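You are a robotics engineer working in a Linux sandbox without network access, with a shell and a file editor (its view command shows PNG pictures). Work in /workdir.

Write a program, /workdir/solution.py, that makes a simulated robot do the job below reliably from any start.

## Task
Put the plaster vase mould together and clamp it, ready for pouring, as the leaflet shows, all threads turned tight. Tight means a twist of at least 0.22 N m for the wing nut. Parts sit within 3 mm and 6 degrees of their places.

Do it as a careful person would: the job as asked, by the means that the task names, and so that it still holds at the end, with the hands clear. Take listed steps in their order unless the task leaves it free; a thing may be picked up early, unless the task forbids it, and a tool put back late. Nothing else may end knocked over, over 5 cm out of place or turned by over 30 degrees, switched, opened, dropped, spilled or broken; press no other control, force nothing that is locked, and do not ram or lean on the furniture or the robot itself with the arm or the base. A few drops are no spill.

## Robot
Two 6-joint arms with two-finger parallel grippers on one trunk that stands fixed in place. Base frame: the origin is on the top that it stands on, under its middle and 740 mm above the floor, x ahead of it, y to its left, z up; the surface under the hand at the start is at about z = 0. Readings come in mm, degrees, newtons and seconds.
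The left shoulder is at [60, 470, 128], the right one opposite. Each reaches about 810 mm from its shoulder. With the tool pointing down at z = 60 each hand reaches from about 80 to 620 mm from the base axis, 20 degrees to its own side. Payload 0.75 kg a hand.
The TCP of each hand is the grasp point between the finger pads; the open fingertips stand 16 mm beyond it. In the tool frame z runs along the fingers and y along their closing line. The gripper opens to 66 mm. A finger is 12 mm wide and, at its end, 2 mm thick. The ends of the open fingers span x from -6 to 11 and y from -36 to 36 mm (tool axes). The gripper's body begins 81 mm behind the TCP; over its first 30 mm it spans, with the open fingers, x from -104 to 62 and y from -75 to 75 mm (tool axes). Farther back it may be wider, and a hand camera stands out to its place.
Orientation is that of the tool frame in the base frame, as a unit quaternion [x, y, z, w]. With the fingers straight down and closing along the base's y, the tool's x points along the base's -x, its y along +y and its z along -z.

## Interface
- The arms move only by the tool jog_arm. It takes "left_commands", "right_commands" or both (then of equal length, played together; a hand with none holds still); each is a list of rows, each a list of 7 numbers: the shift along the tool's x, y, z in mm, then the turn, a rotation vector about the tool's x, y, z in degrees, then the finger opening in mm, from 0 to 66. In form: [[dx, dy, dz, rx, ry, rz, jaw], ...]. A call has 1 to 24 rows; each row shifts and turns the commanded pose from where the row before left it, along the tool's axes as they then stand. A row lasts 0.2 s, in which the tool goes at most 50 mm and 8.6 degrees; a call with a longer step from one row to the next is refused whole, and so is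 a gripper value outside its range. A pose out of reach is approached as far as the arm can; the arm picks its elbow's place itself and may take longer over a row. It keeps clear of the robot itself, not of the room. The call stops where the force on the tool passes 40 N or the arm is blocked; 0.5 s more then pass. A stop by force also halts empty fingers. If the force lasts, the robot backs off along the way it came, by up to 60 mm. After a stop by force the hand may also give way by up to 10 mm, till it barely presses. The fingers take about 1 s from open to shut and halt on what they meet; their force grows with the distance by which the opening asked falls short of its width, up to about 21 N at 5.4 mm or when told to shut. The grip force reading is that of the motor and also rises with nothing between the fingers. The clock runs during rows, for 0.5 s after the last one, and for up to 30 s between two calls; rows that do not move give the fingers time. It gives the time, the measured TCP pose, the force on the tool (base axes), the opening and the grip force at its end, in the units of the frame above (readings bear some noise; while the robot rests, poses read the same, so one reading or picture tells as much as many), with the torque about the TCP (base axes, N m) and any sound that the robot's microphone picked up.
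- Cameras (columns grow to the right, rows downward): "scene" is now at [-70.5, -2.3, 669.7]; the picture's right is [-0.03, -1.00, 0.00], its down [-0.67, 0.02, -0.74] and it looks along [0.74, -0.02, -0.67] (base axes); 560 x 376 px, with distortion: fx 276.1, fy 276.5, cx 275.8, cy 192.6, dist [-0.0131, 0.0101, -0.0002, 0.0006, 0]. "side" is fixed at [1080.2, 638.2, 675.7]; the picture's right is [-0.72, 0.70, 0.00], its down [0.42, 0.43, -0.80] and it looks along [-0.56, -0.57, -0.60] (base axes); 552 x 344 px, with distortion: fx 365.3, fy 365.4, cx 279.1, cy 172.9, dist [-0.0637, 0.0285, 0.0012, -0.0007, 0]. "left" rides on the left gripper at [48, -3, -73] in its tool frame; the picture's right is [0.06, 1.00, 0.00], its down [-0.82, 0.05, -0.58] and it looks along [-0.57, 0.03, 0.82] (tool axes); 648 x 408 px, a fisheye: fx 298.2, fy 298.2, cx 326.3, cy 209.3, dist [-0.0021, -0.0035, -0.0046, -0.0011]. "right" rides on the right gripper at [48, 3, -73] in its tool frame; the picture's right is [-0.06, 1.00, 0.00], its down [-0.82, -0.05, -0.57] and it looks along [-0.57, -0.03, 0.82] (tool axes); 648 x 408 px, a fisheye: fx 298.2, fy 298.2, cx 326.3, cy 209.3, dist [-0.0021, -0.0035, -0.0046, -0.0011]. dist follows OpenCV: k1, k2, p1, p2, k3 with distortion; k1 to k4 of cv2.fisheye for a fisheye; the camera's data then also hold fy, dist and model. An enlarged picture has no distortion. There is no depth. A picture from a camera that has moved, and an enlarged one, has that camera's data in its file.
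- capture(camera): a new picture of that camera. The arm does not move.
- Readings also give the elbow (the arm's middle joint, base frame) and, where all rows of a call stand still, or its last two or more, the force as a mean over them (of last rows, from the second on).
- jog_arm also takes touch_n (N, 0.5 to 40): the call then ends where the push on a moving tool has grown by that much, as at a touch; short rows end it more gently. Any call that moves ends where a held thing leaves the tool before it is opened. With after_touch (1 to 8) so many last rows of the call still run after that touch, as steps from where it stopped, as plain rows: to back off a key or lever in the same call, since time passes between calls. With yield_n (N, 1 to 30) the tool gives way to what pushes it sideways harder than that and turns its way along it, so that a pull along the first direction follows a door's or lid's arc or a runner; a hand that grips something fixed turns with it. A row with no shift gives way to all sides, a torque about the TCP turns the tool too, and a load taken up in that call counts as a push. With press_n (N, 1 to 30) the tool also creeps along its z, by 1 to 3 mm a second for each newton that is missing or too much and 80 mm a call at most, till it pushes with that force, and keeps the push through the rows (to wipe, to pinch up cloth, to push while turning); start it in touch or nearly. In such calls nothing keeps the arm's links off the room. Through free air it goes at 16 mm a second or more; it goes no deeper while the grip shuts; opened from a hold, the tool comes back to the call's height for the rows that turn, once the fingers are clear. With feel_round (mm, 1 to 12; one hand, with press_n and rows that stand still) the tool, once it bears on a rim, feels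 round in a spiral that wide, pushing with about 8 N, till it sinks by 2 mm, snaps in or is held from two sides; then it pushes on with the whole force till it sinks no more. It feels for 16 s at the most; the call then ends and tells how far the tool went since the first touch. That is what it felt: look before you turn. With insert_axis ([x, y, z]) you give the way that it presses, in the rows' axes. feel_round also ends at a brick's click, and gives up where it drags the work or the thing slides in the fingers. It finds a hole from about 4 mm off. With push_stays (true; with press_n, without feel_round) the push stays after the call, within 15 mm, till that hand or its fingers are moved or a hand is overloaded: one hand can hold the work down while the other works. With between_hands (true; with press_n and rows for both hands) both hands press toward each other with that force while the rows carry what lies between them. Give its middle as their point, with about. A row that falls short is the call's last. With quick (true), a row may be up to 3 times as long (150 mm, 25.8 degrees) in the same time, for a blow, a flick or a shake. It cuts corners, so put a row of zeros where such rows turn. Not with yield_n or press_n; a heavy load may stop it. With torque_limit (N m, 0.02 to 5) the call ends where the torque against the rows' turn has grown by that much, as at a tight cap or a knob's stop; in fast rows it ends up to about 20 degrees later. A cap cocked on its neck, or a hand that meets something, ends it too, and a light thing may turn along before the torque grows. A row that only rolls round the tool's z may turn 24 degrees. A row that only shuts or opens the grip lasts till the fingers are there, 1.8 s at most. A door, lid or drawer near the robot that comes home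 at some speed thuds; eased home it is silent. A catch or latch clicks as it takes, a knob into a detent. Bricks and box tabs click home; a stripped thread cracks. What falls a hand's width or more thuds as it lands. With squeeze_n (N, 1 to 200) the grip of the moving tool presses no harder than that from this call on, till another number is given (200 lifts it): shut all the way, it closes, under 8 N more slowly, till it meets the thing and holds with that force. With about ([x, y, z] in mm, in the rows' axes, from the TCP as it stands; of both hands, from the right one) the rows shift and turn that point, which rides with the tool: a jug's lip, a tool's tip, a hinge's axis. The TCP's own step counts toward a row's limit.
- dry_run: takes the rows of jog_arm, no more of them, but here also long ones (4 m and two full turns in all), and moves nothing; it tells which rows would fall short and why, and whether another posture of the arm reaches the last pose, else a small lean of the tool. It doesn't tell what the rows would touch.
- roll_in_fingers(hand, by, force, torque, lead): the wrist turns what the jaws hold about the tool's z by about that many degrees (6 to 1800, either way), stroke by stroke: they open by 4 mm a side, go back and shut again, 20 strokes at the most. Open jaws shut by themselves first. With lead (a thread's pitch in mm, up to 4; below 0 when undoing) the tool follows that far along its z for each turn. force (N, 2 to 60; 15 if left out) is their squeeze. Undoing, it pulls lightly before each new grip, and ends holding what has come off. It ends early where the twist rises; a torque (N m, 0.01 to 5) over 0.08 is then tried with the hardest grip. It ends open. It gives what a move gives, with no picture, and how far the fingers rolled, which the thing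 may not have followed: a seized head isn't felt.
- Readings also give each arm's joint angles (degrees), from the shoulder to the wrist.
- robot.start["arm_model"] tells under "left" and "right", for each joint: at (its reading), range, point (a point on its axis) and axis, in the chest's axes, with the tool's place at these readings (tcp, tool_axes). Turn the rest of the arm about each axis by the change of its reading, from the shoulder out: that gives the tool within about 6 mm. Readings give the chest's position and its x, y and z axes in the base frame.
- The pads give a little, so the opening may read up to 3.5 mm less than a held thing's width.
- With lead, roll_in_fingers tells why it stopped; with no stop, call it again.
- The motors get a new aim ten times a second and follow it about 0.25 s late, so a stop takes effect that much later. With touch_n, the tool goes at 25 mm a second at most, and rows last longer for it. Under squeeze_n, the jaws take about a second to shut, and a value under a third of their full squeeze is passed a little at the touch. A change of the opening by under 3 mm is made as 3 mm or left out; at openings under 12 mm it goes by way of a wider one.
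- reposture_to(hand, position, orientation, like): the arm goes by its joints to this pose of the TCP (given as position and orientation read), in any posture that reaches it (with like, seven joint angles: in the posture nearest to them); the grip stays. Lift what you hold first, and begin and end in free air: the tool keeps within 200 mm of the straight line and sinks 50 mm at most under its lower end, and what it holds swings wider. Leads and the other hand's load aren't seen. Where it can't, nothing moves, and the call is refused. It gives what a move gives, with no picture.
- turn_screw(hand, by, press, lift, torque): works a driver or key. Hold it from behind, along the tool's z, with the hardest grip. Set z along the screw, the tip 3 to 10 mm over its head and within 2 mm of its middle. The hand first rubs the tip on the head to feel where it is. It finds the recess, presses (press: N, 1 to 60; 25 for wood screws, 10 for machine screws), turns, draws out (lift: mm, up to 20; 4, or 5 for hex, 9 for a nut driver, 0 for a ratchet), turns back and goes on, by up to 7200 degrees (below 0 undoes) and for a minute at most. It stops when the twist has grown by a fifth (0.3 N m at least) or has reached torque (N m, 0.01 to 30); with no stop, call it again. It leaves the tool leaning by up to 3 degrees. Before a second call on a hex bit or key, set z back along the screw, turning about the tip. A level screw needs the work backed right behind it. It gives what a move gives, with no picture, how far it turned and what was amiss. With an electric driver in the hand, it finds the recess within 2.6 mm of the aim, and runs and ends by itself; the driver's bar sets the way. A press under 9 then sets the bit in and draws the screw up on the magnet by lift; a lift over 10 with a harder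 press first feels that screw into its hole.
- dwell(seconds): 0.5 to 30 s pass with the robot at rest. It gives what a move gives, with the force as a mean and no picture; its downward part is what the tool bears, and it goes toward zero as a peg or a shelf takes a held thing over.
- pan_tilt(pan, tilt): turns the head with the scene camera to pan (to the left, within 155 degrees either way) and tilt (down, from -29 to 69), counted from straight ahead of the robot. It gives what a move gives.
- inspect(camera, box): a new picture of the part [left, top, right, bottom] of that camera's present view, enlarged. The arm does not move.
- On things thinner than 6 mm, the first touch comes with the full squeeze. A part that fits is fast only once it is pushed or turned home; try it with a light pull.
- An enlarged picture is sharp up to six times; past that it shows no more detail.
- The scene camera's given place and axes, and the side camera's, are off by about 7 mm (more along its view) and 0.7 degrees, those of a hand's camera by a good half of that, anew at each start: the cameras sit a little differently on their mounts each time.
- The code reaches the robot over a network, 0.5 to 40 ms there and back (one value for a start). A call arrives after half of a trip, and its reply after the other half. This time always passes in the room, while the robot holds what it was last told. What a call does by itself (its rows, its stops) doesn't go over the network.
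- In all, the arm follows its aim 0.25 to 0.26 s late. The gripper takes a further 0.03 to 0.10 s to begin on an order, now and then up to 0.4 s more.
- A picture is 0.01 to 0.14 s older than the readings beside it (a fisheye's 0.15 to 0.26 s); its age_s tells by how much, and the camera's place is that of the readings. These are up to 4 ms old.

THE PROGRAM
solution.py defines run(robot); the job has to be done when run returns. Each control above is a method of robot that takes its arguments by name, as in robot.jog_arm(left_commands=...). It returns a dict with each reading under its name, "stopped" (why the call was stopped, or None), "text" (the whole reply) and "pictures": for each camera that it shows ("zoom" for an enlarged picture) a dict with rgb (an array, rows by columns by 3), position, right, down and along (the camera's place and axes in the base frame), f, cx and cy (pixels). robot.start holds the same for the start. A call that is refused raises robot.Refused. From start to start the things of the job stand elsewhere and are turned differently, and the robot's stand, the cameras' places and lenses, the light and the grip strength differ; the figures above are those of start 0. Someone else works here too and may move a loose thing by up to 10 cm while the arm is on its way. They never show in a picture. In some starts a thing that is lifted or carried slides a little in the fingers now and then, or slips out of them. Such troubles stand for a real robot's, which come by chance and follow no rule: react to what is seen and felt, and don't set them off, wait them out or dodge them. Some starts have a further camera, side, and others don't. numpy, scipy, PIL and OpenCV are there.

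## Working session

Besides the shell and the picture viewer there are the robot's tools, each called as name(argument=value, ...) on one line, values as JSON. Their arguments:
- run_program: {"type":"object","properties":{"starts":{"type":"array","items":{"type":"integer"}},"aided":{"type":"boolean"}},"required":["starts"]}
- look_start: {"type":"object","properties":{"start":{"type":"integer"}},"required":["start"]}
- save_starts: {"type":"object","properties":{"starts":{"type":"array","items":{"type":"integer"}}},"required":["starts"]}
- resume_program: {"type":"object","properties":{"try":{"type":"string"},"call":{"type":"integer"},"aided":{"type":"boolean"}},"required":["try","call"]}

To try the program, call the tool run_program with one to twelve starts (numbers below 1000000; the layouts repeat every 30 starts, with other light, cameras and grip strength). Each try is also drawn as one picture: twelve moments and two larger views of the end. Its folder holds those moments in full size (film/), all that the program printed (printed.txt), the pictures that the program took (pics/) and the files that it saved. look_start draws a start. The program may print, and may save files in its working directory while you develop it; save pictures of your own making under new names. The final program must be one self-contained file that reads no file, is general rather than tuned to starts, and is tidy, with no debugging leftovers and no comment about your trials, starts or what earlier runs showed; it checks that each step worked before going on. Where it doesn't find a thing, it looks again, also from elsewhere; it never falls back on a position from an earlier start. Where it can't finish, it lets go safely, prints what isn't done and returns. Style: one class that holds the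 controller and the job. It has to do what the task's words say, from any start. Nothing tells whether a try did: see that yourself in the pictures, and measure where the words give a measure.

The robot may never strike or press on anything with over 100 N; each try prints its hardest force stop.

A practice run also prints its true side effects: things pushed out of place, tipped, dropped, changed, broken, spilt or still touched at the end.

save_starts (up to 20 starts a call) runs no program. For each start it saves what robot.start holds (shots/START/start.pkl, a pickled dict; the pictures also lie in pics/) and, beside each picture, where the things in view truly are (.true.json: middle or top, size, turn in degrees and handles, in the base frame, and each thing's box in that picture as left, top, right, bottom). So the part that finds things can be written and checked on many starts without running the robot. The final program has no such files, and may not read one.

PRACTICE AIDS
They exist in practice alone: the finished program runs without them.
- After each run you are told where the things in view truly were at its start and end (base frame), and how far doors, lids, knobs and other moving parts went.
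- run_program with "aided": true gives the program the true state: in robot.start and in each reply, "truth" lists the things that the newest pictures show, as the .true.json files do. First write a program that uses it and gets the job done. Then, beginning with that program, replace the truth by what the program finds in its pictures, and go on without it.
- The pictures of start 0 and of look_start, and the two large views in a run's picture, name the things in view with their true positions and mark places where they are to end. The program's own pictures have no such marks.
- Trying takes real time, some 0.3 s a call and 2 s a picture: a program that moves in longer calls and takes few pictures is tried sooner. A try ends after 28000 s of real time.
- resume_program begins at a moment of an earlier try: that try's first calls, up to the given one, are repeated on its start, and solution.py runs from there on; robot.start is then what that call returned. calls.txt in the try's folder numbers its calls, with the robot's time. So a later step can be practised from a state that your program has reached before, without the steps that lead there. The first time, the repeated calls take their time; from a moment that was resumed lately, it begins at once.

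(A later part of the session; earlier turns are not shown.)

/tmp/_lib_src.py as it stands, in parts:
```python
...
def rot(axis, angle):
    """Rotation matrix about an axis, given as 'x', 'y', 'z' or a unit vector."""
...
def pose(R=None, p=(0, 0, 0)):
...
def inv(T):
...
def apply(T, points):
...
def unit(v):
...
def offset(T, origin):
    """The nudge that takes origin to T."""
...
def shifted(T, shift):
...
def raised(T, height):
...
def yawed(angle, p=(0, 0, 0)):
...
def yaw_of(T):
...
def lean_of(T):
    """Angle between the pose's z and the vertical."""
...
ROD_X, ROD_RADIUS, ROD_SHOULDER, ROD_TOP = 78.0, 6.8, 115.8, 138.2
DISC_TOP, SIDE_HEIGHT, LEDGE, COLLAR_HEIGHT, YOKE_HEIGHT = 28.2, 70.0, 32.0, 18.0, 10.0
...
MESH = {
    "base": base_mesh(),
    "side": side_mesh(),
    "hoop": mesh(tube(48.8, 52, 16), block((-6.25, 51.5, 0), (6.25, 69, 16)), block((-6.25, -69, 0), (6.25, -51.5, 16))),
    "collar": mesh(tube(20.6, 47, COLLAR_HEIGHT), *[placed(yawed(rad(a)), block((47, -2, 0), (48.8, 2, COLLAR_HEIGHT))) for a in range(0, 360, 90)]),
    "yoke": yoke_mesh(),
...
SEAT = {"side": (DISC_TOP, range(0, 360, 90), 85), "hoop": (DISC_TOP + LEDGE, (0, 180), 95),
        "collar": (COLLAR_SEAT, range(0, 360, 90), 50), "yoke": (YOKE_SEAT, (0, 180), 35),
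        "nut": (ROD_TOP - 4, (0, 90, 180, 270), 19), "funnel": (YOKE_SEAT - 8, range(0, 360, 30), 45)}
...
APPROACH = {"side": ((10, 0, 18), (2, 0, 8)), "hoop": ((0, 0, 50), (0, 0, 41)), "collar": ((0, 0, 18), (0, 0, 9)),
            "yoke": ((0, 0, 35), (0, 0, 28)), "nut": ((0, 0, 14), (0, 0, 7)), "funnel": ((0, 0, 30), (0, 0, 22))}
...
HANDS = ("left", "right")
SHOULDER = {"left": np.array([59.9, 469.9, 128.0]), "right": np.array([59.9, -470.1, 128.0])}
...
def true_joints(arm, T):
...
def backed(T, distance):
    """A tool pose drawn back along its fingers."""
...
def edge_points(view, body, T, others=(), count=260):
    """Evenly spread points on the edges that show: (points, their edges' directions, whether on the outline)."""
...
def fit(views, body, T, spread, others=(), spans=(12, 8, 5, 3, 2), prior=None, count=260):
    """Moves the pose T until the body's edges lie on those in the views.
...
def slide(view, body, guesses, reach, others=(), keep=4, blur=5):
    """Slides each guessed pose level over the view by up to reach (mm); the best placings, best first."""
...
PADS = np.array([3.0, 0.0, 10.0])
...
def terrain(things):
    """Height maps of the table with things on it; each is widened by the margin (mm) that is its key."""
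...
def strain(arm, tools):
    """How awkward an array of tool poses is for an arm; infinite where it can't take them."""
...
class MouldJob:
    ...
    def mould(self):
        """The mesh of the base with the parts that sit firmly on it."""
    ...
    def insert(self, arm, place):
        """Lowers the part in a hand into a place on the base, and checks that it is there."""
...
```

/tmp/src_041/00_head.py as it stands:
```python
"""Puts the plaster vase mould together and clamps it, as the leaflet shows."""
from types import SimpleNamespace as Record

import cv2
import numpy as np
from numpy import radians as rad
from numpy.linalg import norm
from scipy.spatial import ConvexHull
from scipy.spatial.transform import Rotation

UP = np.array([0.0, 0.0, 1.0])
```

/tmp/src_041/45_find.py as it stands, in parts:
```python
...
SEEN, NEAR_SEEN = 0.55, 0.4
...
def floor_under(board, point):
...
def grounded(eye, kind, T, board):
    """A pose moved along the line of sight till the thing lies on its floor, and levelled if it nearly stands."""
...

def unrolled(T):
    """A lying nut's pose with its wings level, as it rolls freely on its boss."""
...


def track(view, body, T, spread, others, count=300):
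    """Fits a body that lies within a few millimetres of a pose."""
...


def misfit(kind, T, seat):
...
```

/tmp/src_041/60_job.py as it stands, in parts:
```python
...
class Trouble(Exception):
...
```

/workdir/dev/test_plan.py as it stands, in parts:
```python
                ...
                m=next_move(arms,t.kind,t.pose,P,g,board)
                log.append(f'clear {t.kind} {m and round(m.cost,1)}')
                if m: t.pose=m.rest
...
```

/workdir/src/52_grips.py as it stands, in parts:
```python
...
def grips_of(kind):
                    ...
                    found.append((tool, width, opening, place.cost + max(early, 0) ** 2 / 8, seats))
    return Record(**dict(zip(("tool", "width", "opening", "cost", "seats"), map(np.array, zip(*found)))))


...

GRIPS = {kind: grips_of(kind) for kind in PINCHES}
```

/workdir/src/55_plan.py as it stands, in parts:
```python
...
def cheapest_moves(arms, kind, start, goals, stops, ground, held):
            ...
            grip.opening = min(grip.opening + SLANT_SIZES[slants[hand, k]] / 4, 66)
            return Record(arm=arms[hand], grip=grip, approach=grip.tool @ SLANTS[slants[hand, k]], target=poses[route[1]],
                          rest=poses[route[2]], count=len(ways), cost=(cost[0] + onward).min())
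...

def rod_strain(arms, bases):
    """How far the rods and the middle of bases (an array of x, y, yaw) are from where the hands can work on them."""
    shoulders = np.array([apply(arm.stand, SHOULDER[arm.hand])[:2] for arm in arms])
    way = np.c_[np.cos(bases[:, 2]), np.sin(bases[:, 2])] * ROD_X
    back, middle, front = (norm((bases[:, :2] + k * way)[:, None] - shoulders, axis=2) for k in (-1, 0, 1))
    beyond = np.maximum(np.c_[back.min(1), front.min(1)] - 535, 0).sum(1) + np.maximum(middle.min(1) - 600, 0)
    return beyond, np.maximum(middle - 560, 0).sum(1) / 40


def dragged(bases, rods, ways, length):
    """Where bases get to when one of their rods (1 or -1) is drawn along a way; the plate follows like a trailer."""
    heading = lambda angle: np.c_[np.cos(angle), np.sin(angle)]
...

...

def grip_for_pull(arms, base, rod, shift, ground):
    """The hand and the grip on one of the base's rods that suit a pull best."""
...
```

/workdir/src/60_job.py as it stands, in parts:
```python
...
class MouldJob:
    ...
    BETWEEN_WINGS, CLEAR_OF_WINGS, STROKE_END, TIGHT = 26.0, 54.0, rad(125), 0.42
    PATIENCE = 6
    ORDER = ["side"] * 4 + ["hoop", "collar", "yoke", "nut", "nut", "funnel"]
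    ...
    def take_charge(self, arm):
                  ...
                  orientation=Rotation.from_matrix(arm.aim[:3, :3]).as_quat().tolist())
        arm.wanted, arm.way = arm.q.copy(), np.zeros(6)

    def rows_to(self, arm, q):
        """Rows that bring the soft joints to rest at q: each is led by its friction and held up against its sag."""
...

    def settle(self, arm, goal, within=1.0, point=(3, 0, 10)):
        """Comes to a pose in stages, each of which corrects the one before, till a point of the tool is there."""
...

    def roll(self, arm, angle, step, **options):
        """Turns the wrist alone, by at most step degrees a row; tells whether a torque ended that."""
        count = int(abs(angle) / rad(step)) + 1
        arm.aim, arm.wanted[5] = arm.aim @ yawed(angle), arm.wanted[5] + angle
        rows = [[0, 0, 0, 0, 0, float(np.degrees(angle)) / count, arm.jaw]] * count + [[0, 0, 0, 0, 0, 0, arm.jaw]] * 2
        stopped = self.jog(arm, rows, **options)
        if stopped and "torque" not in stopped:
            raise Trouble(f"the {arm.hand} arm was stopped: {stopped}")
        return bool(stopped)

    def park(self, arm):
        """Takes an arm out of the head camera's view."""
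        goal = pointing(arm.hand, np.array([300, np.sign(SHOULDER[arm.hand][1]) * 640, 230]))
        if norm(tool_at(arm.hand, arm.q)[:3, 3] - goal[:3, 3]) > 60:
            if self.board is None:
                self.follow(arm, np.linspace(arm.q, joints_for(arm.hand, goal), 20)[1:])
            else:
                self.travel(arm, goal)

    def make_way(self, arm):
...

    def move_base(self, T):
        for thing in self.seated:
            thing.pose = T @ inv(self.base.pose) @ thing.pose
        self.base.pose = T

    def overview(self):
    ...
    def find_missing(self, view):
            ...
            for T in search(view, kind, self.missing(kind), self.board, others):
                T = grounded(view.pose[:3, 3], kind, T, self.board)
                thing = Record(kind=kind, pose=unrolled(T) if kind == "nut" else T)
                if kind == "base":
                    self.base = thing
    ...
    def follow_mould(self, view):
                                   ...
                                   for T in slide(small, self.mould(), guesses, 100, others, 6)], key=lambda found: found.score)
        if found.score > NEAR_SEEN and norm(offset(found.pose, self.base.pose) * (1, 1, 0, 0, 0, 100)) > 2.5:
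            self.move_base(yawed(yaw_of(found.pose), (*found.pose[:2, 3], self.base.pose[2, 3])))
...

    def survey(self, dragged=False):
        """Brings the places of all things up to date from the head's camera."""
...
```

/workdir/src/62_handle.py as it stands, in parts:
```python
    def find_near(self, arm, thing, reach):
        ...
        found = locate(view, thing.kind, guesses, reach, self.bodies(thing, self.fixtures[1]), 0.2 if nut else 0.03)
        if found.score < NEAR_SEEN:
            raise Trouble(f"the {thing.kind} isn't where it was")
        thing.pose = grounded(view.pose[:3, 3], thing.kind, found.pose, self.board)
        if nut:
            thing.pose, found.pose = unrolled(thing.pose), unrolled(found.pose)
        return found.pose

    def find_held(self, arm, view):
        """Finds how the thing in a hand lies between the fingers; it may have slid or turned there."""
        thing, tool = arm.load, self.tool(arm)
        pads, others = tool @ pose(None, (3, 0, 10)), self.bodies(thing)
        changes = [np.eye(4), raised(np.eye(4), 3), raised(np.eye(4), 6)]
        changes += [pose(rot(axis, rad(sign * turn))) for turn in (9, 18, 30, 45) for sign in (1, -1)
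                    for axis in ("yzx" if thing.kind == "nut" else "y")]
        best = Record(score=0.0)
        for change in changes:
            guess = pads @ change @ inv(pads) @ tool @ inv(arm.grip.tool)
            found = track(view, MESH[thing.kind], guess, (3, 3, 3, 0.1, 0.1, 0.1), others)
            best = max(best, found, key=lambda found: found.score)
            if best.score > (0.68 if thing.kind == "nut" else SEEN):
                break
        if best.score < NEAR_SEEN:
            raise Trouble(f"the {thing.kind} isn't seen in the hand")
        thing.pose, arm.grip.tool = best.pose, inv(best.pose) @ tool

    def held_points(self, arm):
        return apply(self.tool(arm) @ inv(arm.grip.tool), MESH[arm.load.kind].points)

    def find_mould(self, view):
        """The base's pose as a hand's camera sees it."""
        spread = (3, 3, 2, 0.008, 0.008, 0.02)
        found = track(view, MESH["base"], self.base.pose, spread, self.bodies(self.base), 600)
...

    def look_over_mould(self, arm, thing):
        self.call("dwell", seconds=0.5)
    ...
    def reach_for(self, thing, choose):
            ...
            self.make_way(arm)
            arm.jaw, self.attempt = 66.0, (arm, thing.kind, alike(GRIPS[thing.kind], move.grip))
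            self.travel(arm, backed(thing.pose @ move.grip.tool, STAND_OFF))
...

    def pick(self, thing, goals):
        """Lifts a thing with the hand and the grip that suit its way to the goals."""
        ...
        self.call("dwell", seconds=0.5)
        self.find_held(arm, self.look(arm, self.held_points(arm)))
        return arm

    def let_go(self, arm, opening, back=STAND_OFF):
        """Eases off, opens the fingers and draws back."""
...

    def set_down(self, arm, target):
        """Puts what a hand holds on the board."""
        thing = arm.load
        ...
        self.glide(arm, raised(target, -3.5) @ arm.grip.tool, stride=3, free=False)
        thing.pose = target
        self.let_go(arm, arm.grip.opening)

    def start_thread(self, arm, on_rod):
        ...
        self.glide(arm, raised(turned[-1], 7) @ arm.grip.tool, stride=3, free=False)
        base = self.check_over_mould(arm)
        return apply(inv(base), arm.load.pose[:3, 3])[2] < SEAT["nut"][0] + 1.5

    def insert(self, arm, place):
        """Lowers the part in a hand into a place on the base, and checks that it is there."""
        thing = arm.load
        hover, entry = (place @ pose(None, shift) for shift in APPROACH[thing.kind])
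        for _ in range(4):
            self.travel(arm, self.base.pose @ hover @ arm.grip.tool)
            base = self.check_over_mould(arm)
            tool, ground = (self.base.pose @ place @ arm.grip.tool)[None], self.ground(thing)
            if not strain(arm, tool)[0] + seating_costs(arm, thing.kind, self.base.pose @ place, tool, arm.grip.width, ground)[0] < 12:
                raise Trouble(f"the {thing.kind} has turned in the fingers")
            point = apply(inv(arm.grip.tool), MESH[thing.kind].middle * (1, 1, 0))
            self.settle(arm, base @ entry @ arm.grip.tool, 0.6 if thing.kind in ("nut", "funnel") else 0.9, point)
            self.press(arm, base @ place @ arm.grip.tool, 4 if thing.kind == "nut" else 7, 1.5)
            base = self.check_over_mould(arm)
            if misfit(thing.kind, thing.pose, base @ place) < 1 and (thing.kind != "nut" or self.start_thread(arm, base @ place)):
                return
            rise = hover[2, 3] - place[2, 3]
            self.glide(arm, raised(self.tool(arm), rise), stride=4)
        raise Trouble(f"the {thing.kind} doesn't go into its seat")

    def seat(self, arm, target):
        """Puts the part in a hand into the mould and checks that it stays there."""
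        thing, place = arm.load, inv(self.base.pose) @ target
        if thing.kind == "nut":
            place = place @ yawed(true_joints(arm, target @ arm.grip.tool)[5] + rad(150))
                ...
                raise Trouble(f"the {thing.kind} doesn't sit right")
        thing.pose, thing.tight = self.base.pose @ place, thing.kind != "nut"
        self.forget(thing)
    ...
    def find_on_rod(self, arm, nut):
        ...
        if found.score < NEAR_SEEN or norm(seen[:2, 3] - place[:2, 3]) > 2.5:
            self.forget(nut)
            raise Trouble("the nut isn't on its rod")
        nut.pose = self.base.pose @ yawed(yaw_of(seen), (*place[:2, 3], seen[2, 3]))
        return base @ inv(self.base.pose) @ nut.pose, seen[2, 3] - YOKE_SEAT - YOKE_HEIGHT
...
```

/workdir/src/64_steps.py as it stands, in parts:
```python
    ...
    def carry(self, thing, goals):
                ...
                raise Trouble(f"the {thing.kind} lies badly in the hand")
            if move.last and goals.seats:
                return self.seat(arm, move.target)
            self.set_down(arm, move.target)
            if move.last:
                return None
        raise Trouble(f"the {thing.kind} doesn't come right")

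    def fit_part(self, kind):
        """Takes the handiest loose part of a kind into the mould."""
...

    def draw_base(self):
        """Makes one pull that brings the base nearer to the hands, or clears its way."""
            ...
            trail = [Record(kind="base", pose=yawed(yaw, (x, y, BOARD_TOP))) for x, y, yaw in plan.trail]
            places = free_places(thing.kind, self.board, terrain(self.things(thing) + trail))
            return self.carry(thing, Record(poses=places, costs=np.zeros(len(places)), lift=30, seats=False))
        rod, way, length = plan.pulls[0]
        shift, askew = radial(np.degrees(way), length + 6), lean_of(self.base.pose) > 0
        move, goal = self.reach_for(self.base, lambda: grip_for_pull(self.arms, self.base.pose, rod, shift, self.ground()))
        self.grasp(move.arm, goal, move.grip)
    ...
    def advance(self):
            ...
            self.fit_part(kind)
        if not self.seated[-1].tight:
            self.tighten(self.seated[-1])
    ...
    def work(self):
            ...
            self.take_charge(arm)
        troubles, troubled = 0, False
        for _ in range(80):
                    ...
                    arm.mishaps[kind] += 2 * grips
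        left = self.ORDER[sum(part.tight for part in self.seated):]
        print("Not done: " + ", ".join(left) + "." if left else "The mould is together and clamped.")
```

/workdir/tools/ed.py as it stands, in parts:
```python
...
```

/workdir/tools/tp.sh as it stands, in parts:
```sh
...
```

```bash
cd /workdir && python3 - <<'E'
import sys; sys.path.insert(0,'tools')
from ed import *
P='src/55_plan.py'
sub(P,"np.maximum(middle.min(1) - 600, 0)","np.maximum(middle.max(1) - 630, 0)")
E
K="side hoop collar yoke funnel" sh tools/tp.sh
```

```text
0 5s DRAG2(396,42,52) si8:R0/0L30/30 si8:R0/0L30/30 si13:R30/30R22/22
1 4s DRAG2(395,15,73) si10:R8/8
2 4s DRAG1(394,-31,102) ho9:L15/15R30/30
3 5s DRAG1(400,-19,110) si9:L22/22L15/15 ho12:L30/30R30/30
4 4s DRAG2(396,6,71) si15:L50/45s24L8/8
5 6s DRAG2(409,-30,-63) si11:R22/22L22/22 si9:R32/22s24 ho15:L30/30R45/45
6 4s DRAG2(398,-32,103) clear side 0.30000001192092896 si10:R38/38R0/0 ho11:L30/30R30/30
7 2s 
8 5s DRAG2(393,-19,109) si9:R22/22 ho10:L30/30R30/30
9 7s DRAG2(412,-8,89) si9:R30/30R22/22 FAIL-side(268,-337,90)
10 5s DRAG2(391,-12,113) clear side 0.20000000298023224 si10:L38/38L15/15 ho10:L15/15R30/30
11 3s DRAG2(417,-2,87)
12 7s DRAG1(394,40,67) clear nut 8.100000381469727 si12:R15/15L38/38 si12:R30/30R22/22
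13 5s DRAG1(405,-13,107) si8:R0/0L22/22 ho12:L30/30R30/30
14 4s DRAG2(406,-12,90)
15 3s DRAG1(390,6,73)
16 10s DRAG2(401,-31,119) si8:R0/0L22/22 FAIL-hoop(531,168,0)
17 8s DRAG1(391,-16,98) clear nut 14.899999618530273
18 3s DRAG1(383,-46,108) ho9:L30/30R30/30
19 5s DRAG2(410,11,75) si8:R8/8L30/30 si8:R15/15R15/15
20 7s DRAG1(389,-19,96) FAIL-side(288,-330,90) ho10:R30/30R15/15
21 6s DRAG1(383,-18,89) clear nut 4.800000190734863 clear nut 9.600000381469727
22 3s DRAG2(420,-5,94)
23 7s DRAG2(393,24,72) si9:R30/30L15/15 FAIL-side(287,-249,90)
24 3s DRAG2(367,4,95) si11:R39/38s12R8/8
25 6s DRAG1(382,-36,109) clear nut 8.399999618530273
26 7s DRAG1(361,-55,96) clear nut 10.399999618530273
27 16s ho26:L15/15R45/45R15/15
28 5s DRAG1(401,-15,109) si11:R30/30L15/15 si13:L53/53L15/15 ho12:L30/30R30/30
29 9s DRAG3(394,-62,-218) si9:R25/23s12 ho31:L30/30R45/45R30/30
```

```bash
cd /workdir && python3 - <<'E'
import sys; sys.path.insert(0,'tools')
from ed import *
P='src/55_plan.py'
cut(P,'def rod_strain','def dragged','''def rod_strain(arms, bases):
    """How far bases (an array of x, y, yaw) are from where one hand can work on each rod and both on the mould."""
    shoulders = np.array([apply(arm.stand, SHOULDER[arm.hand])[:2] for arm in arms])
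    along = np.c_[np.cos(bases[:, 2]), np.sin(bases[:, 2])]
    reach = lambda shift: np.array([norm((bases[:, :2] + k * shift)[:, None] - shoulders, axis=2) for k in (-1, 1)])
    rods, wrists, middle = reach(ROD_X * along).min(2), reach(162 * along[:, ::-1] * (1, -1)).min(0), reach(0)[0]
    beyond = np.maximum(rods - 535, 0).sum(0) + np.maximum(wrists - 560, 0).sum(1) + np.maximum(middle - 630, 0).sum(1)
    return beyond, np.maximum(middle - 560, 0).sum(1) / 40


''')
E
sed -i 's/m and round(m.cost,1)/m and round(float(m.cost))/' dev/test_plan.py; time sh tools/tp.sh
```

```text
0 15s DRAG3(386,-2,74) si9:R30/30R8/8 nu12:L40/35w12TL0/0 nu20:L29/48w11lR38/28w12TR0/0
1 15s DRAG2(395,7,72) nu13:L46/28w12TL0/0 nu21:L37/33w11lR45/22w12TR0/0
2 9s DRAG2(399,-25,100) ho8:L0/0L30/30 nu9:L22/22w17uL0/0 nu16:R24/45s12w12TR0/0
3 9s DRAG1(412,-11,103) si8:R0/0L22/23 nu29:L37/29s24w12TR39/39w12uR0/0
4 18s DRAG2(391,4,71) si15:L44/38s24L8/8 nu10:L31/33w41TL0/0 nu23:L15/40s24w11lR45/22w12TR0/0
5 13s DRAG2(380,-32,281) si9:R32/22s24 ho8:L15/15R30/30 nu9:L23/40w41TL0/0 nu19:L11/40w11lR45/22w12TR0/0
6 14s DRAG2(408,-12,104) clear side 0 si10:R38/38R8/8 nu9:L20/40w41TL0/0 nu24:L2/45s12w12TL38/38w41uR0/0
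7 23s nu11:L23/40w41TL0/0 nu35:L42/42s15w11lL16/57w12TR33/33w12uR0/0
8 18s DRAG2(394,-7,105) si10:R22/22L15/15 ho10:L30/30R30/30 nu12:L19/40w12TL0/0 nu21:L24/40w11lR45/22w12TR0/0
9 15s DRAG2(412,-8,89) si9:R30/30R22/22 FAIL-side(268,-337,90) nu14:L18/48w41TL0/0 nu22:L36/56w11lR45/22w12TR0/0
10 12s DRAG4(375,-1,-81) si10:L38/38L8/8 ho10:L15/15R30/30 nu9:L16/48w41TL0/0 nu17:L21/45w12TR15/15w17uR0/0
11 16s DRAG2(417,-2,87) nu10:L24/40w12TL0/0 nu20:L40/28s12w12TR15/15w17uR0/0
12 9s DRAG2(389,2,71) clear nut 8 si10:R25/22s12R15/15 nu16:L16/40s24w12TL0/0
13 13s DRAG1(419,-11,100) si8:R0/0L22/23 nu12:L9/45w12TL0/0 nu26:L38/40w11lR49/16s12w12TR0/0
14 11s DRAG2(406,-12,90) nu8:R29/33w41TR0/0 nu18:L13/57s12w12TL0/0
15 16s DRAG1(390,6,73) nu9:L22/40w41TL0/0 nu21:L26/40s12w11lR45/22w12TR0/0
16 17s DRAG3(377,-6,90) nu25:L31/12w11lL16/51w12TR15/15w17uR0/0
17 16s DRAG1(391,-16,98) clear nut 15 nu9:L31/35w12TL0/0 nu19:L8/56w41TR30/30w41uR0/0
18 10s DRAG2(369,-29,82) nu10:L20/40w12TL0/0 nu18:L21/42s12w12TR30/30w41uR0/0
19 24s DRAG2(410,11,75) si8:R8/8L30/30 si8:R15/15R15/15 nu16:L7/51s12w12TL0/0 nu23:L12/18s12w11lL20/49w12TR0/0
20 11s DRAG1(389,-19,96) FAIL-side(288,-330,90) ho10:R30/30R15/15 nu18:L15/51w12TR15/15w17uR0/0
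21 10s DRAG1(383,-18,89) clear nut 5 clear nut 10 nu9:L30/30w41uL0/0 FAIL-nut(400,41,0)
22 16s DRAG2(420,-5,94) nu10:L29/33w41TL0/0 nu25:L6/40w11lR49/16s12w12TR0/0
23 16s DRAG2(380,10,75) FAIL-side(287,-249,90) nu9:L37/25w41TL0/0 nu18:L24/18w11lR52/16w12TR0/0
24 9s DRAG2(366,-0,94) si11:R39/38s12R8/8 nu8:L32/33w41TL0/0 nu16:L15/51w12TR15/15w17uR0/0
25 9s DRAG2(389,-24,104) clear nut 8 nu12:L7/57w12TL0/0
26 10s DRAG2(340,-55,90) nu13:L5/51s12w12TL0/0 nu15:L32/45s12w12TR0/0
27 12s DRAG1(402,-6,106) si9:R0/0L38/38 nu9:L38/25w41TL0/0 nu25:R40/20s12w11lR20/45w12TR0/0
28 9s DRAG1(413,-17,103) si8:R0/0L22/22 si14:L53/53L22/22 ho11:L30/30R30/30 nu12:L37/35w12TL0/0 nu17:R32/40s12w12TR0/0
29 16s DRAG3(378,-40,99) clear nut 9 si11:R0/0L45/45 si14:R22/22L38/38 si21:R22/22L45/45L22/22 nu8:L12/0s12 FAIL-nut(428,159,91)
real	3m48.071s
user	6m7.375s
sys	0m23.849s
```

```bash
cd /workdir && for k in side hoop collar yoke nut funnel; do echo -n "$k: "; cat runs/041_*/log.txt | grep -E "^   v[0-9]+ $k score" | awk '{s[$1 NR]=0; print $1,$4,$6}' | awk '{k=int($3*10); n[k]++; t[k]+=$2} END{for(i=0;i<=10;i++) if(n[i]) printf "sh%.1f:n%d/%.2f ",i/10,n[i],t[i]/n[i]; print ""}'; done; grep -h -B7 -A1 "misfit [2-9]" runs/041_start{13,1,24}/log.txt | grep -v "base score\|settle" | sed 's/  */ /g' | cut -c1-110 | head -50
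```

```text
side: sh0.5:n1/0.35 sh0.6:n68/0.73 sh0.7:n66/0.74 sh0.8:n6/0.76 
hoop: sh0.0:n11/0.76 sh0.1:n10/0.68 sh0.2:n6/0.55 sh0.3:n23/0.74 sh0.4:n5/0.86 sh0.5:n8/0.77 sh0.6:n14/0.81 sh0.7:n6/0.26 sh0.8:n4/0.44 sh0.9:n13/0.67 
collar: sh0.5:n1/0.81 sh0.6:n40/0.65 sh0.7:n6/0.77 sh0.8:n14/0.72 
yoke: sh0.5:n8/0.87 sh0.6:n25/0.90 sh0.7:n18/0.91 
nut: sh0.2:n1/0.78 sh0.3:n36/0.59 sh0.4:n14/0.53 sh0.5:n6/0.57 sh0.6:n5/0.84 sh0.7:n20/0.66 sh0.8:n61/0.62 sh0.9:n128/0.73 
funnel: sh0.7:n1/0.90 sh0.8:n1/0.92 sh0.9:n1/0.89 sh1.0:n2/0.89 
 v43 hoop score 0.86 share 0.50 moved [-0.5 -0. 0.1 -0.3 -0. -0.1]
 plan hoop right cost 1.3 n1 lean 14/15 w12 at [-0.5 67.1 17.7] to [ 425.1 -150.6 72.2] 0.0s
 v44 hoop score 0.90 share 0.69 moved [ 0.1 0. -0.1 0.3 -0. 0.8]
 v45 hoop score 0.88 share 0.06 moved [ 0.4 1.2 -0.3 -0.5 -0.5 -0.4]
 misfit 4.97 [-1.4 -1.3 10. -9.1 1.1 -0.3]
 v46 hoop score 0.26 share 0.55 moved [-0.6 0.5 0.3 2.3 -0.7 -0.1]
 v46 hoop score 0.37 share 0.61 moved [-1. -2.4 -3.8 -2.5 1.6 0.6]
 v46 hoop score 0.90 share 0.67 moved [-0.6 -0.9 1.3 1.1 0.7 0.3]
 v47 hoop score 0.15 share 0.20 moved [-0.2 0.7 -0.3 1.2 0.3 0.2]
 v47 hoop score 0.81 share 0.04 moved [-0. -0.8 0.4 0.2 0.1 -0.1]
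 misfit 9.05 [ -0.2 3. -18.1 17.4 -0.3 -0.2]
 v48 hoop score 0.21 share 0.93 moved [-0.3 -1.2 0.8 1. -0.5 0.1]
--
 v48 hoop score 0.32 share 0.83 moved [ 0.1 0. -1.5 -2.1 0.2 -0.3]
 v48 hoop score 0.91 share 0.67 moved [ 0.3 0.7 0.3 -0. 0.1 -0.2]
 v49 hoop score 0.22 share 0.13 moved [-1.6 1.7 -0.9 2.4 1.5 2.2]
 v49 hoop score 0.86 share 0.04 moved [-0.2 -0.8 0.5 -0.2 0.1 0.1]
 misfit 8.76 [ -1.7 3.2 -17.5 17.5 0.1 0.4]
 v50 hoop score 0.22 share 0.93 moved [-0.3 0.9 0.8 -1.8 0.2 0. ]
--
 v50 hoop score 0.31 share 0.82 moved [ 0. -0.1 -1.7 -2.5 -0.9 0.1]
 v50 hoop score 0.90 share 0.67 moved [-0.3 1. 0. 0.2 0.1 0.2]
 v51 hoop score 0.16 share 0.21 moved [-0.9 1. -0.2 1.2 1.2 0.3]
 v51 hoop score 0.86 share 0.04 moved [-0.2 -0.9 1. -1.6 0.3 -0.1]
 misfit 8.67 [ -0.9 3.2 -17.3 19.2 -0.2 0.1]
Trouble: the hoop doesn't go into its seat.
--
 misfit 1.68 [ 2.5 -0.5 3.4 2.3 -1.9 1. ]
 v68 collar score 0.69 share 0.62 moved [-0.1 -0. 0.1 -0. -0. -1.2]
 v69 collar score 0.70 share 0.64 moved [-0.1 0.4 0.3 2.5 0.6 -0.1]
 misfit 2.26 [ 3.7 1.5 4.5 3.6 -0.3 -0.1]
 v70 collar score 0.67 share 0.63 moved [ 0. -0. 0. 0.1 0. -1.4]
```

```bash
cd /workdir && python3 - <<'E'
import sys; sys.path.insert(0,'tools')
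from ed import *
G='src/52_grips.py'; P='src/55_plan.py'; J='src/60_job.py'; H='src/62_handle.py'; S='src/64_steps.py'; F='src/45_find.py'
sub(G,'''    return Record(**dict(zip(("tool", "width", "opening", "cost", "seats"), map(np.array, zip(*found)))))
''','''    return table_of(found)


def stud_grips():
    """The ways to take a lying side by its stud, with a corner of each fingertip at the top face."""
    found = []
    for a in range(0, 360, 15):
        for way, corner, tilt in [(-1, 8.65, 13), *[(*edge, tilt) for edge in ((-1, 8.65), (1, -1.26)) for tilt in (22, 31, 40, 49)]]:
            ahead, closing = -radial(a, np.cos(rad(tilt)), np.sin(rad(tilt))), way * radial(a + 90)
            tips = pose(np.c_[np.cross(closing, ahead), closing, ahead], (35, 0, SIDE_HEIGHT - 0.5) - radial(a, 4.5))
            found.append((tips @ pose(None, (-corner, 0, -16)), 9.5, 22.0, 0.0, False))
    return table_of(found)


def table_of(grips):
    return Record(**dict(zip(("tool", "width", "opening", "cost", "seats"), map(np.array, zip(*grips)))))
''')
sub(G,"GRIPS = {kind: grips_of(kind) for kind in PINCHES}",'GRIPS = {"stud": stud_grips(), **{kind: grips_of(kind) for kind in PINCHES}}')
sub(P,"Record(arm=arms[hand], grip=grip, approach","Record(arm=arms[hand], family=kind, grip=grip, approach")
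cut(P,'def grip_for_pull',None,'''def grip_along(arms, family, poses, extra, ground):
    """The hand and the grip of a family that suit a thing best all along a series of its poses; extra adds to each grip's cost."""
    grips, options = GRIPS[family], []
    tools, zeros = np.array(poses)[:, None] @ grips.tool, np.zeros(len(poses))
    for arm in arms:
        cost = 1.5 * reach_costs(arm, tools, zeros, zeros).mean(0) + grips.cost + arm.mishaps[family] + extra
        if (able := np.isfinite(cost)).any():
            cost[able] += np.max([room_costs(arm, stage[able], grips.opening[able], ground) for stage in tools], axis=0)
            grip = one_of(grips, cost.argmin())
            options.append(Record(arm=arm, family=family, grip=grip, approach=grip.tool, cost=cost.min()))
    return min([option for option in options if np.isfinite(option.cost)], key=lambda option: option.cost, default=None)


def grip_for_pull(arms, base, rod, shift, ground):
    """The grip on one of the base's rods that suits a pull best."""
    tools = GRIPS["base"].tool
    extra = np.where(tools[:, 0, 3] * rod > 0, 3 - 3 * ((base @ tools)[:, :3, 1] @ unit(shift)) ** 2, np.inf)
    return grip_along(arms, "base", [shifted(base, shift * part) for part in (0, 0.5, 1)], extra, ground)


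def rising(side, board):
    """The poses through which a lying side goes when its stud is lifted straight up."""
    stud, axis = pose(None, apply(side, (35, 0, SIDE_HEIGHT))), unit(np.cross(side[:3, 2], UP))
    poses = [stud @ pose(rot(axis, angle)) @ inv(stud) @ side for angle in np.linspace(0, lean_of(side) - rad(8), 8)]
    floor = floor_under(board, stud[:3, 3])
    return [side, *[raised(T, floor + 1 - apply(T, MESH["side"].points)[:, 2].min()) for T in poses[1:]]]
''')
cut(F,'def unrolled','def track','')
sub(J,"pose=unrolled(T) if kind == \"nut\" else T)","pose=T)")
sub(J,'''                T = grounded(view.pose[:3, 3], kind, T, self.board)
                thing = Record(kind=kind, pose=T)
''','''                thing = Record(kind=kind, pose=grounded(view.pose[:3, 3], kind, T, self.board))
''')
sub(J,'''    def move_base(self, T):
        for thing in self.seated:
            thing.pose = T @ inv(self.base.pose) @ thing.pose
        self.base.pose = T
''','''    def keep_up(self, seen):
        """Takes over the pose in which the base was seen, if it has moved."""
        if norm(offset(seen, self.base.pose) * (1, 1, 0, 0, 0, 100)) > 2.5:
            change = yawed(yaw_of(seen), (*seen[:2, 3], self.base.pose[2, 3])) @ inv(self.base.pose)
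            for thing in (self.base, *self.seated):
                thing.pose = change @ thing.pose
''')
cut(J,'''        if found.score > NEAR_SEEN and norm(offset(found.pose, self.base.pose)''','''    def survey''','''        if found.score > NEAR_SEEN:
            self.keep_up(found.pose)
        elif not self.seated:
            self.base = None

''')
cut(J,'''    def roll(self''','''    def park''','''    def roll(self, arm, angle, step, **options):
        """Turns the wrist alone, by at most step degrees a row; tells whether a torque ended that."""
        count, end = int(abs(angle) / rad(step)) + 1, arm.wanted[5] + angle
        arm.aim, arm.wanted[5] = arm.aim @ yawed(angle), end
        rows = [[0, 0, 0, 0, 0, float(np.degrees(angle)) / count, arm.jaw]] * count + [[0, 0, 0, 0, 0, 0, arm.jaw]] * 2
        stopped = self.jog(arm, rows, **options)
        if stopped and "left the tool" in stopped:  # the fingers have merely come off the wings
            self.relax(arm)
            return self.roll(arm, end - arm.wanted[5], step, **options)
        if stopped and "torque" not in stopped:
            raise Trouble(f"the {arm.hand} arm was stopped: {stopped}")
        return bool(stopped)

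    def relax(self, arm):
        """Stops pushing: holds the arm where it is."""
        arm.wanted, arm.way = arm.q.copy(), np.zeros(6)
        self.follow(arm, [arm.wanted.copy()], free=False)

''')
sub(J,"def settle(self, arm, goal, within=1.0, point=(3, 0, 10)):","def settle(self, arm, goal, within=1.0, point=PADS):")
cut(H,'''        if found.score < NEAR_SEEN:
            raise Trouble(f"the {thing.kind} isn't where it was")''','''    def held_points''','''        if found.score < NEAR_SEEN:
            if thing is not self.base:
                self.forget(thing)
            raise Trouble(f"the {thing.kind} isn't where it was")
        thing.pose = grounded(view.pose[:3, 3], thing.kind, found.pose, self.board)
        return found.pose

    def find_held(self, arm, view):
        """Finds how the thing in a hand lies between the fingers; it may have slid or turned there."""
        thing, tool, body = arm.load, self.tool(arm), MESH[arm.load.kind]
        if not self.grips_something(arm, arm.grip):
            raise Trouble(f"the {thing.kind} has slipped out of the fingers")
        pads, others, expected = tool @ pose(None, PADS), self.bodies(thing), tool @ inv(arm.grip.tool)
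        changes = [np.eye(4), raised(np.eye(4), 3), raised(np.eye(4), 6)]
        changes += [pose(rot(axis, rad(sign * turn))) for turn in (9, 18, 30, 45) for sign in (1, -1)
                    for axis in ("yxz" if thing.kind == "nut" else "yx" if turn < 20 else "y")]
        best = Record(pose=expected, score=SEEN if edge_points(view, body, expected, others).share < 0.25 else 0.0)
        for k, change in enumerate(changes):
            found = track(view, body, pads @ change @ inv(pads) @ expected, (3, 3, 3, 0.1, 0.1, 0.1), others)
            found.score *= (found.share > 0.18) * (1 - k / 200)
            best = max(best, found, key=lambda found: found.score)
            if best.score > (0.68 if thing.kind == "nut" else 0.58):
                break
        if best.score < NEAR_SEEN:
            raise Trouble(f"the {thing.kind} isn't seen in the hand")
        thing.pose, arm.grip.tool = best.pose, inv(best.pose) @ tool

''')
cut(H,'''        spread = (3, 3, 2, 0.008, 0.008, 0.02)''','''    def look_over_mould''','''        spread, whole, known = (4, 4, 3, 0.02, 0.02, 0.03), self.mould(), self.base.pose
        others = self.bodies(self.base, *self.seated)
        starts = [known, track(view, MESH["base"], known, spread, self.bodies(self.base), 600).pose,
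                  *slide(view, whole, [known @ yawed(rad(a)) for a in (-2, 0, 2)], 9, others, 2)]
        best = max((fit([view], whole, T, spread, others, (16, 11, 8, 5, 3), known, 600) for T in starts), key=lambda found: found.score)
        if best.score < NEAR_SEEN:
            raise Trouble("the mould isn't where it was")
        self.keep_up(best.pose)
        return best.pose

''')
cut(H,'''            arm.jaw, self.attempt = 66.0''','''    def pick(''','''            arm.jaw, self.attempt = 66.0, (arm, move.family, alike(GRIPS[move.family], move.grip))
            self.travel(arm, backed(thing.pose @ move.approach, STAND_OFF))
            self.call("dwell", seconds=0.5)
            seen = self.find_near(arm, thing, 20)
            tools, ground = np.array([before, thing.pose]) @ move.approach, self.ground(thing)
            costs = strain(arm, tools) + room_costs(arm, tools, move.grip.opening, ground)
            if not costs[1] < costs[0] + 2.5:
                move = None
            elif norm(offset(tools[1], tools[0]) * (1, 1, 1, 50, 50, 50)) < 20:
                return move, seen @ move.approach
        raise Trouble(f"the {thing.kind} can't be taken")

    @staticmethod
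    def grips_something(arm, grip):
        return arm.opening > min(grip.width / 4, 2.5)

    def grasp(self, arm, goal, grip):
        arm.jaw = float(grip.opening)
        self.settle(arm, backed(goal, 20), 2.5)
        self.settle(arm, goal, 1.5)
        self.set_jaw(arm, 0)
        if not self.grips_something(arm, grip) or arm.opening > grip.width + 9:
            self.let_go(arm, grip.opening)
            raise Trouble("the fingers have not closed on the thing")

''')
sub(H,'''        self.find_held(arm, self.look(arm, self.held_points(arm)))
        return arm
''','''        self.find_held(arm, self.look(arm, self.held_points(arm)))
        arm.grip.opening = min(max(arm.grip.opening, arm.opening + 10), 66)
        return arm
''')
sub(H,'''        arm.wanted, arm.way = arm.q.copy(), np.zeros(6)
        self.follow(arm, [arm.wanted.copy()], free=False)
        self.set_jaw(arm, opening)''','''        self.relax(arm)
        self.set_jaw(arm, opening)''')
sub(H,'''    def set_down(self, arm, target):
        """Puts what a hand holds on the board."""''','''    def set_down(self, arm, target, rest):
        """Puts what a hand holds on the board in a pose from which it comes to rest in another."""''')
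sub(H,"        thing.pose = target\n        self.let_go","        thing.pose = rest\n        self.let_go")
cut(H,'''        base = self.check_over_mould(arm)
        return apply(inv(base), arm.load.pose''','''    def seat(''','''        try:
            base = self.check_over_mould(arm)
        except Trouble:  # in doubt it is left on the rod, where it is looked at again
            return True
        return apply(inv(base), arm.load.pose[:3, 3])[2] < SEAT["nut"][0] + 1.5

    def insert(self, arm, place):
        """Lowers the part in a hand into a place on the base and checks that it is there; a new try makes up for the last one's miss."""
        thing, lead = arm.load, np.zeros(3)
        hover, entry = (place @ pose(None, shift) for shift in APPROACH[thing.kind])
        middle = MESH[thing.kind].middle * (1, 1, 0)
        for sway in (1.5, 2, 3, 4):
            self.travel(arm, self.base.pose @ hover @ arm.grip.tool)
            base = shifted(self.check_over_mould(arm), lead)
            tool, ground = (self.base.pose @ place @ arm.grip.tool)[None], self.ground(thing)
            if not strain(arm, tool)[0] + seating_costs(arm, thing.kind, self.base.pose @ place, tool, arm.grip.width, ground)[0] < 12:
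                raise Trouble(f"the {thing.kind} has turned in the fingers")
            self.settle(arm, base @ entry @ arm.grip.tool, 0.6 if thing.kind in ("nut", "funnel") else 0.9, apply(inv(arm.grip.tool), middle))
            self.press(arm, base @ place @ arm.grip.tool, 4 if thing.kind == "nut" else 7, sway)
            seat = self.check_over_mould(arm) @ place
            if misfit(thing.kind, thing.pose, seat) < 1 and (thing.kind != "nut" or self.start_thread(arm, seat)):
                return
            lead += 0.6 * np.clip(apply(seat, middle) - apply(thing.pose, middle), -3, 3) * (1, 1, 0)
            self.glide(arm, raised(self.tool(arm), hover[2, 3] - place[2, 3]), stride=4)
        raise Trouble(f"the {thing.kind} doesn't go into its seat")

''')
sub(H,'''thing.pose, thing.tight = self.base.pose @ place, thing.kind != "nut"''','''thing.pose, thing.tight, thing.missed = self.base.pose @ place, thing.kind != "nut", False''')
sub(H,'''            self.forget(nut)
            raise Trouble("the nut isn't on its rod")
''','''            if nut.missed:
                self.forget(nut)
            nut.missed = True
            raise Trouble("the nut isn't seen on its rod")
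        nut.missed = False
''')
sub(S,'''            if move.last and goals.seats:
                return self.seat(arm, move.target)
            self.set_down(arm, move.target)
            if move.last:
''','''            if move.count == 1 and goals.seats:
                return self.seat(arm, move.target)
            self.set_down(arm, move.target, move.rest)
            if move.count == 1:
''')
cut(S,'''    def fit_part''','''    def draw_base''','''    def stand_up(self, side):
        """Raises a lying side by its stud till it stands."""
        def choose():
            level = 20 * (side.pose @ GRIPS["stud"].tool)[:, 2, 1] ** 2
            return grip_along(self.arms, "stud", rising(side.pose, self.board), level, self.ground(side))

        move, goal = self.reach_for(side, choose)
        self.grasp(move.arm, goal, move.grip)
        self.forget(side)
        poses = rising(side.pose, self.board)
        shift = (goal - poses[0] @ move.grip.tool)[:3, 3]
        self.glide(move.arm, *[shifted(T @ move.grip.tool, shift) for T in poses[1:]], stride=4, free=False)
        self.let_go(move.arm, 40)

    def fit_part(self, kind):
        """Takes the handiest loose part of a kind into the mould."""
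        goals, parts = seats_for(kind, self.base.pose, self.seated), [thing for thing in self.loose if thing.kind == kind]
        moves = [(move.cost, k) for k, thing in enumerate(parts)
                 if (move := next_move(self.arms, kind, thing.pose, goals, self.ground(thing), self.board))]
        lying = [thing for thing in parts if kind == "side" and lean_of(thing.pose) > rad(60)]
        if moves:
            self.carry(parts[min(moves)[1]], goals)
        elif lying:
            self.stand_up(lying[0])
        else:
            raise Trouble(f"no {kind} is within reach")

''')
sub(S,'''            places = free_places(thing.kind, self.board, terrain(self.things(thing) + trail))
            return self.carry(thing, Record(poses=places, costs=np.zeros(len(places)), lift=30, seats=False))
''','''            return self.carry(thing, free_places(thing.kind, self.board, terrain(self.things(thing) + trail)))
''')
sub(S,"self.base.pose, rod, shift, self.ground()))","self.base.pose, rod, shift, self.ground(self.base)))")
sub(S,"        if not self.seated[-1].tight:","        if self.seated and not self.seated[-1].tight:")
cut(S,'''        troubles, troubled = 0, False''','''        left = self.ORDER''','''        troubles, troubled = Counter(), False
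        for _ in range(120):
            try:
                if troubled:
                    self.free_hands()
                troubled, self.attempt = False, None
                if troubles[len(self.seated)] >= self.PATIENCE or self.advance():
                    break
            except (Trouble, self.robot.Refused) as trouble:
                print(f"Trouble: {trouble}.")
                troubles[len(self.seated)] += 1
                troubled = True
                if self.attempt:
                    arm, family, grips = self.attempt
                    arm.mishaps[family] += 2 * grips
''')
sub('src/00_head.py',"from types import","from collections import Counter\nfrom types import")
sub(J,"PATIENCE = 6","PATIENCE = 8")
E
grep -n "ground(self.base)" src/*.py; cat > /tmp/c.py <<'E'
import sys,time; sys.path.insert(0,'/workdir/tools')
from plan_view import *
arms=[Record(hand=h,zeros=np.zeros(6),stand=np.eye(4),mishaps={k:0*GRIPS[k].cost for k in GRIPS}) for h in HANDS]
for s in (9,20,23):
    board,things=layout(s)
    for t in things:
        if t.kind=='side' and lean_of(t.pose)>.3:
          for others in ([o for o in things if o is not t],[o for o in things if o.kind!='side']):
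            P=rising(t.pose,board); m=grip_along(arms,'stud',P,20*(t.pose@GRIPS['stud'].tool)[:,2,1]**2,terrain(others))
            print(s,m and (m.arm.hand,m.cost,[np.degrees(true_joints(m.arm,T@m.grip.tool)).round() for T in (P[0],P[-1])],[round(np.degrees(np.pi-lean_of(T@m.grip.tool))) for T in (P[0],P[-1])]))
E
python3 /tmp/c.py
```

```text
src/64_steps.py:56:        move, goal = self.reach_for(self.base, lambda: grip_for_pull(self.arms, self.base.pose, rod, shift, self.ground(self.base)))
9 None
9 None
20 ('right', np.float64(1.0216284217069609), [array([ 85.,  -5., 155., -55.,  52., -40.]), array([  24.,    4.,  124.,   23.,   88., -153.])], [40, 42])
20 ('right', np.float64(1.0216284217069609), [array([ 85.,  -5., 155., -55.,  52., -40.]), array([  24.,    4.,  124.,   23.,   88., -153.])], [40, 42])
23 ('right', np.float64(2.020782990074456), [array([ 73.,  -3., 139., -33.,  44., 103.]), array([ 32.,  23., 108.,  33., 100.,  28.])], [22, 60])
23 ('right', np.float64(2.020782990074456), [array([ 73.,  -3., 139., -33.,  44., 103.]), array([ 32.,  23., 108.,  33., 100.,  28.])], [22, 60])
```

```bash
cd /workdir && python3 - <<'E'
import sys; sys.path.insert(0,'tools')
from ed import *
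P='src/55_plan.py'; S='src/64_steps.py'
sub(P,'def grip_along(arms, family, poses, extra, ground):','def grip_along(arms, family, poses, grounds, extra):')
sub(P,'''all along a series of its poses; extra adds to each grip's cost."""''','''all along a series of its poses.

    grounds holds the room round the first of these poses or round more of them; extra adds to each grip's cost.
    """''')
sub(P,"ground) for stage in tools], axis=0)","ground) for stage, ground in zip(tools, grounds)], axis=0)")
sub(P,"for part in (0, 0.5, 1)], extra, ground)","for part in (0, 0.5, 1)], [ground], extra)")
sub(S,"rod, shift, self.ground(self.base)))","rod, shift, self.ground()))")
sub(S,'''            level = 20 * (side.pose @ GRIPS["stud"].tool)[:, 2, 1] ** 2
            return grip_along(self.arms, "stud", rising(side.pose, self.board), level, self.ground(side))
''','''            poses, askew = rising(side.pose, self.board), (side.pose @ GRIPS["stud"].tool)[:, 2, 1]
            return grip_along(self.arms, "stud", poses, [self.ground(side)] * len(poses), 20 * askew ** 2)
''')
E
python3 tools/mont.py view/a.png 2 1.5 shots/9/pics/000_side.png shots/9/pics/000_scene.png; ls shots/9/pics/*.png
```

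```text
shots/9/pics/000_left.png
shots/9/pics/000_right.png
shots/9/pics/000_scene.png
shots/9/pics/000_side.png
```

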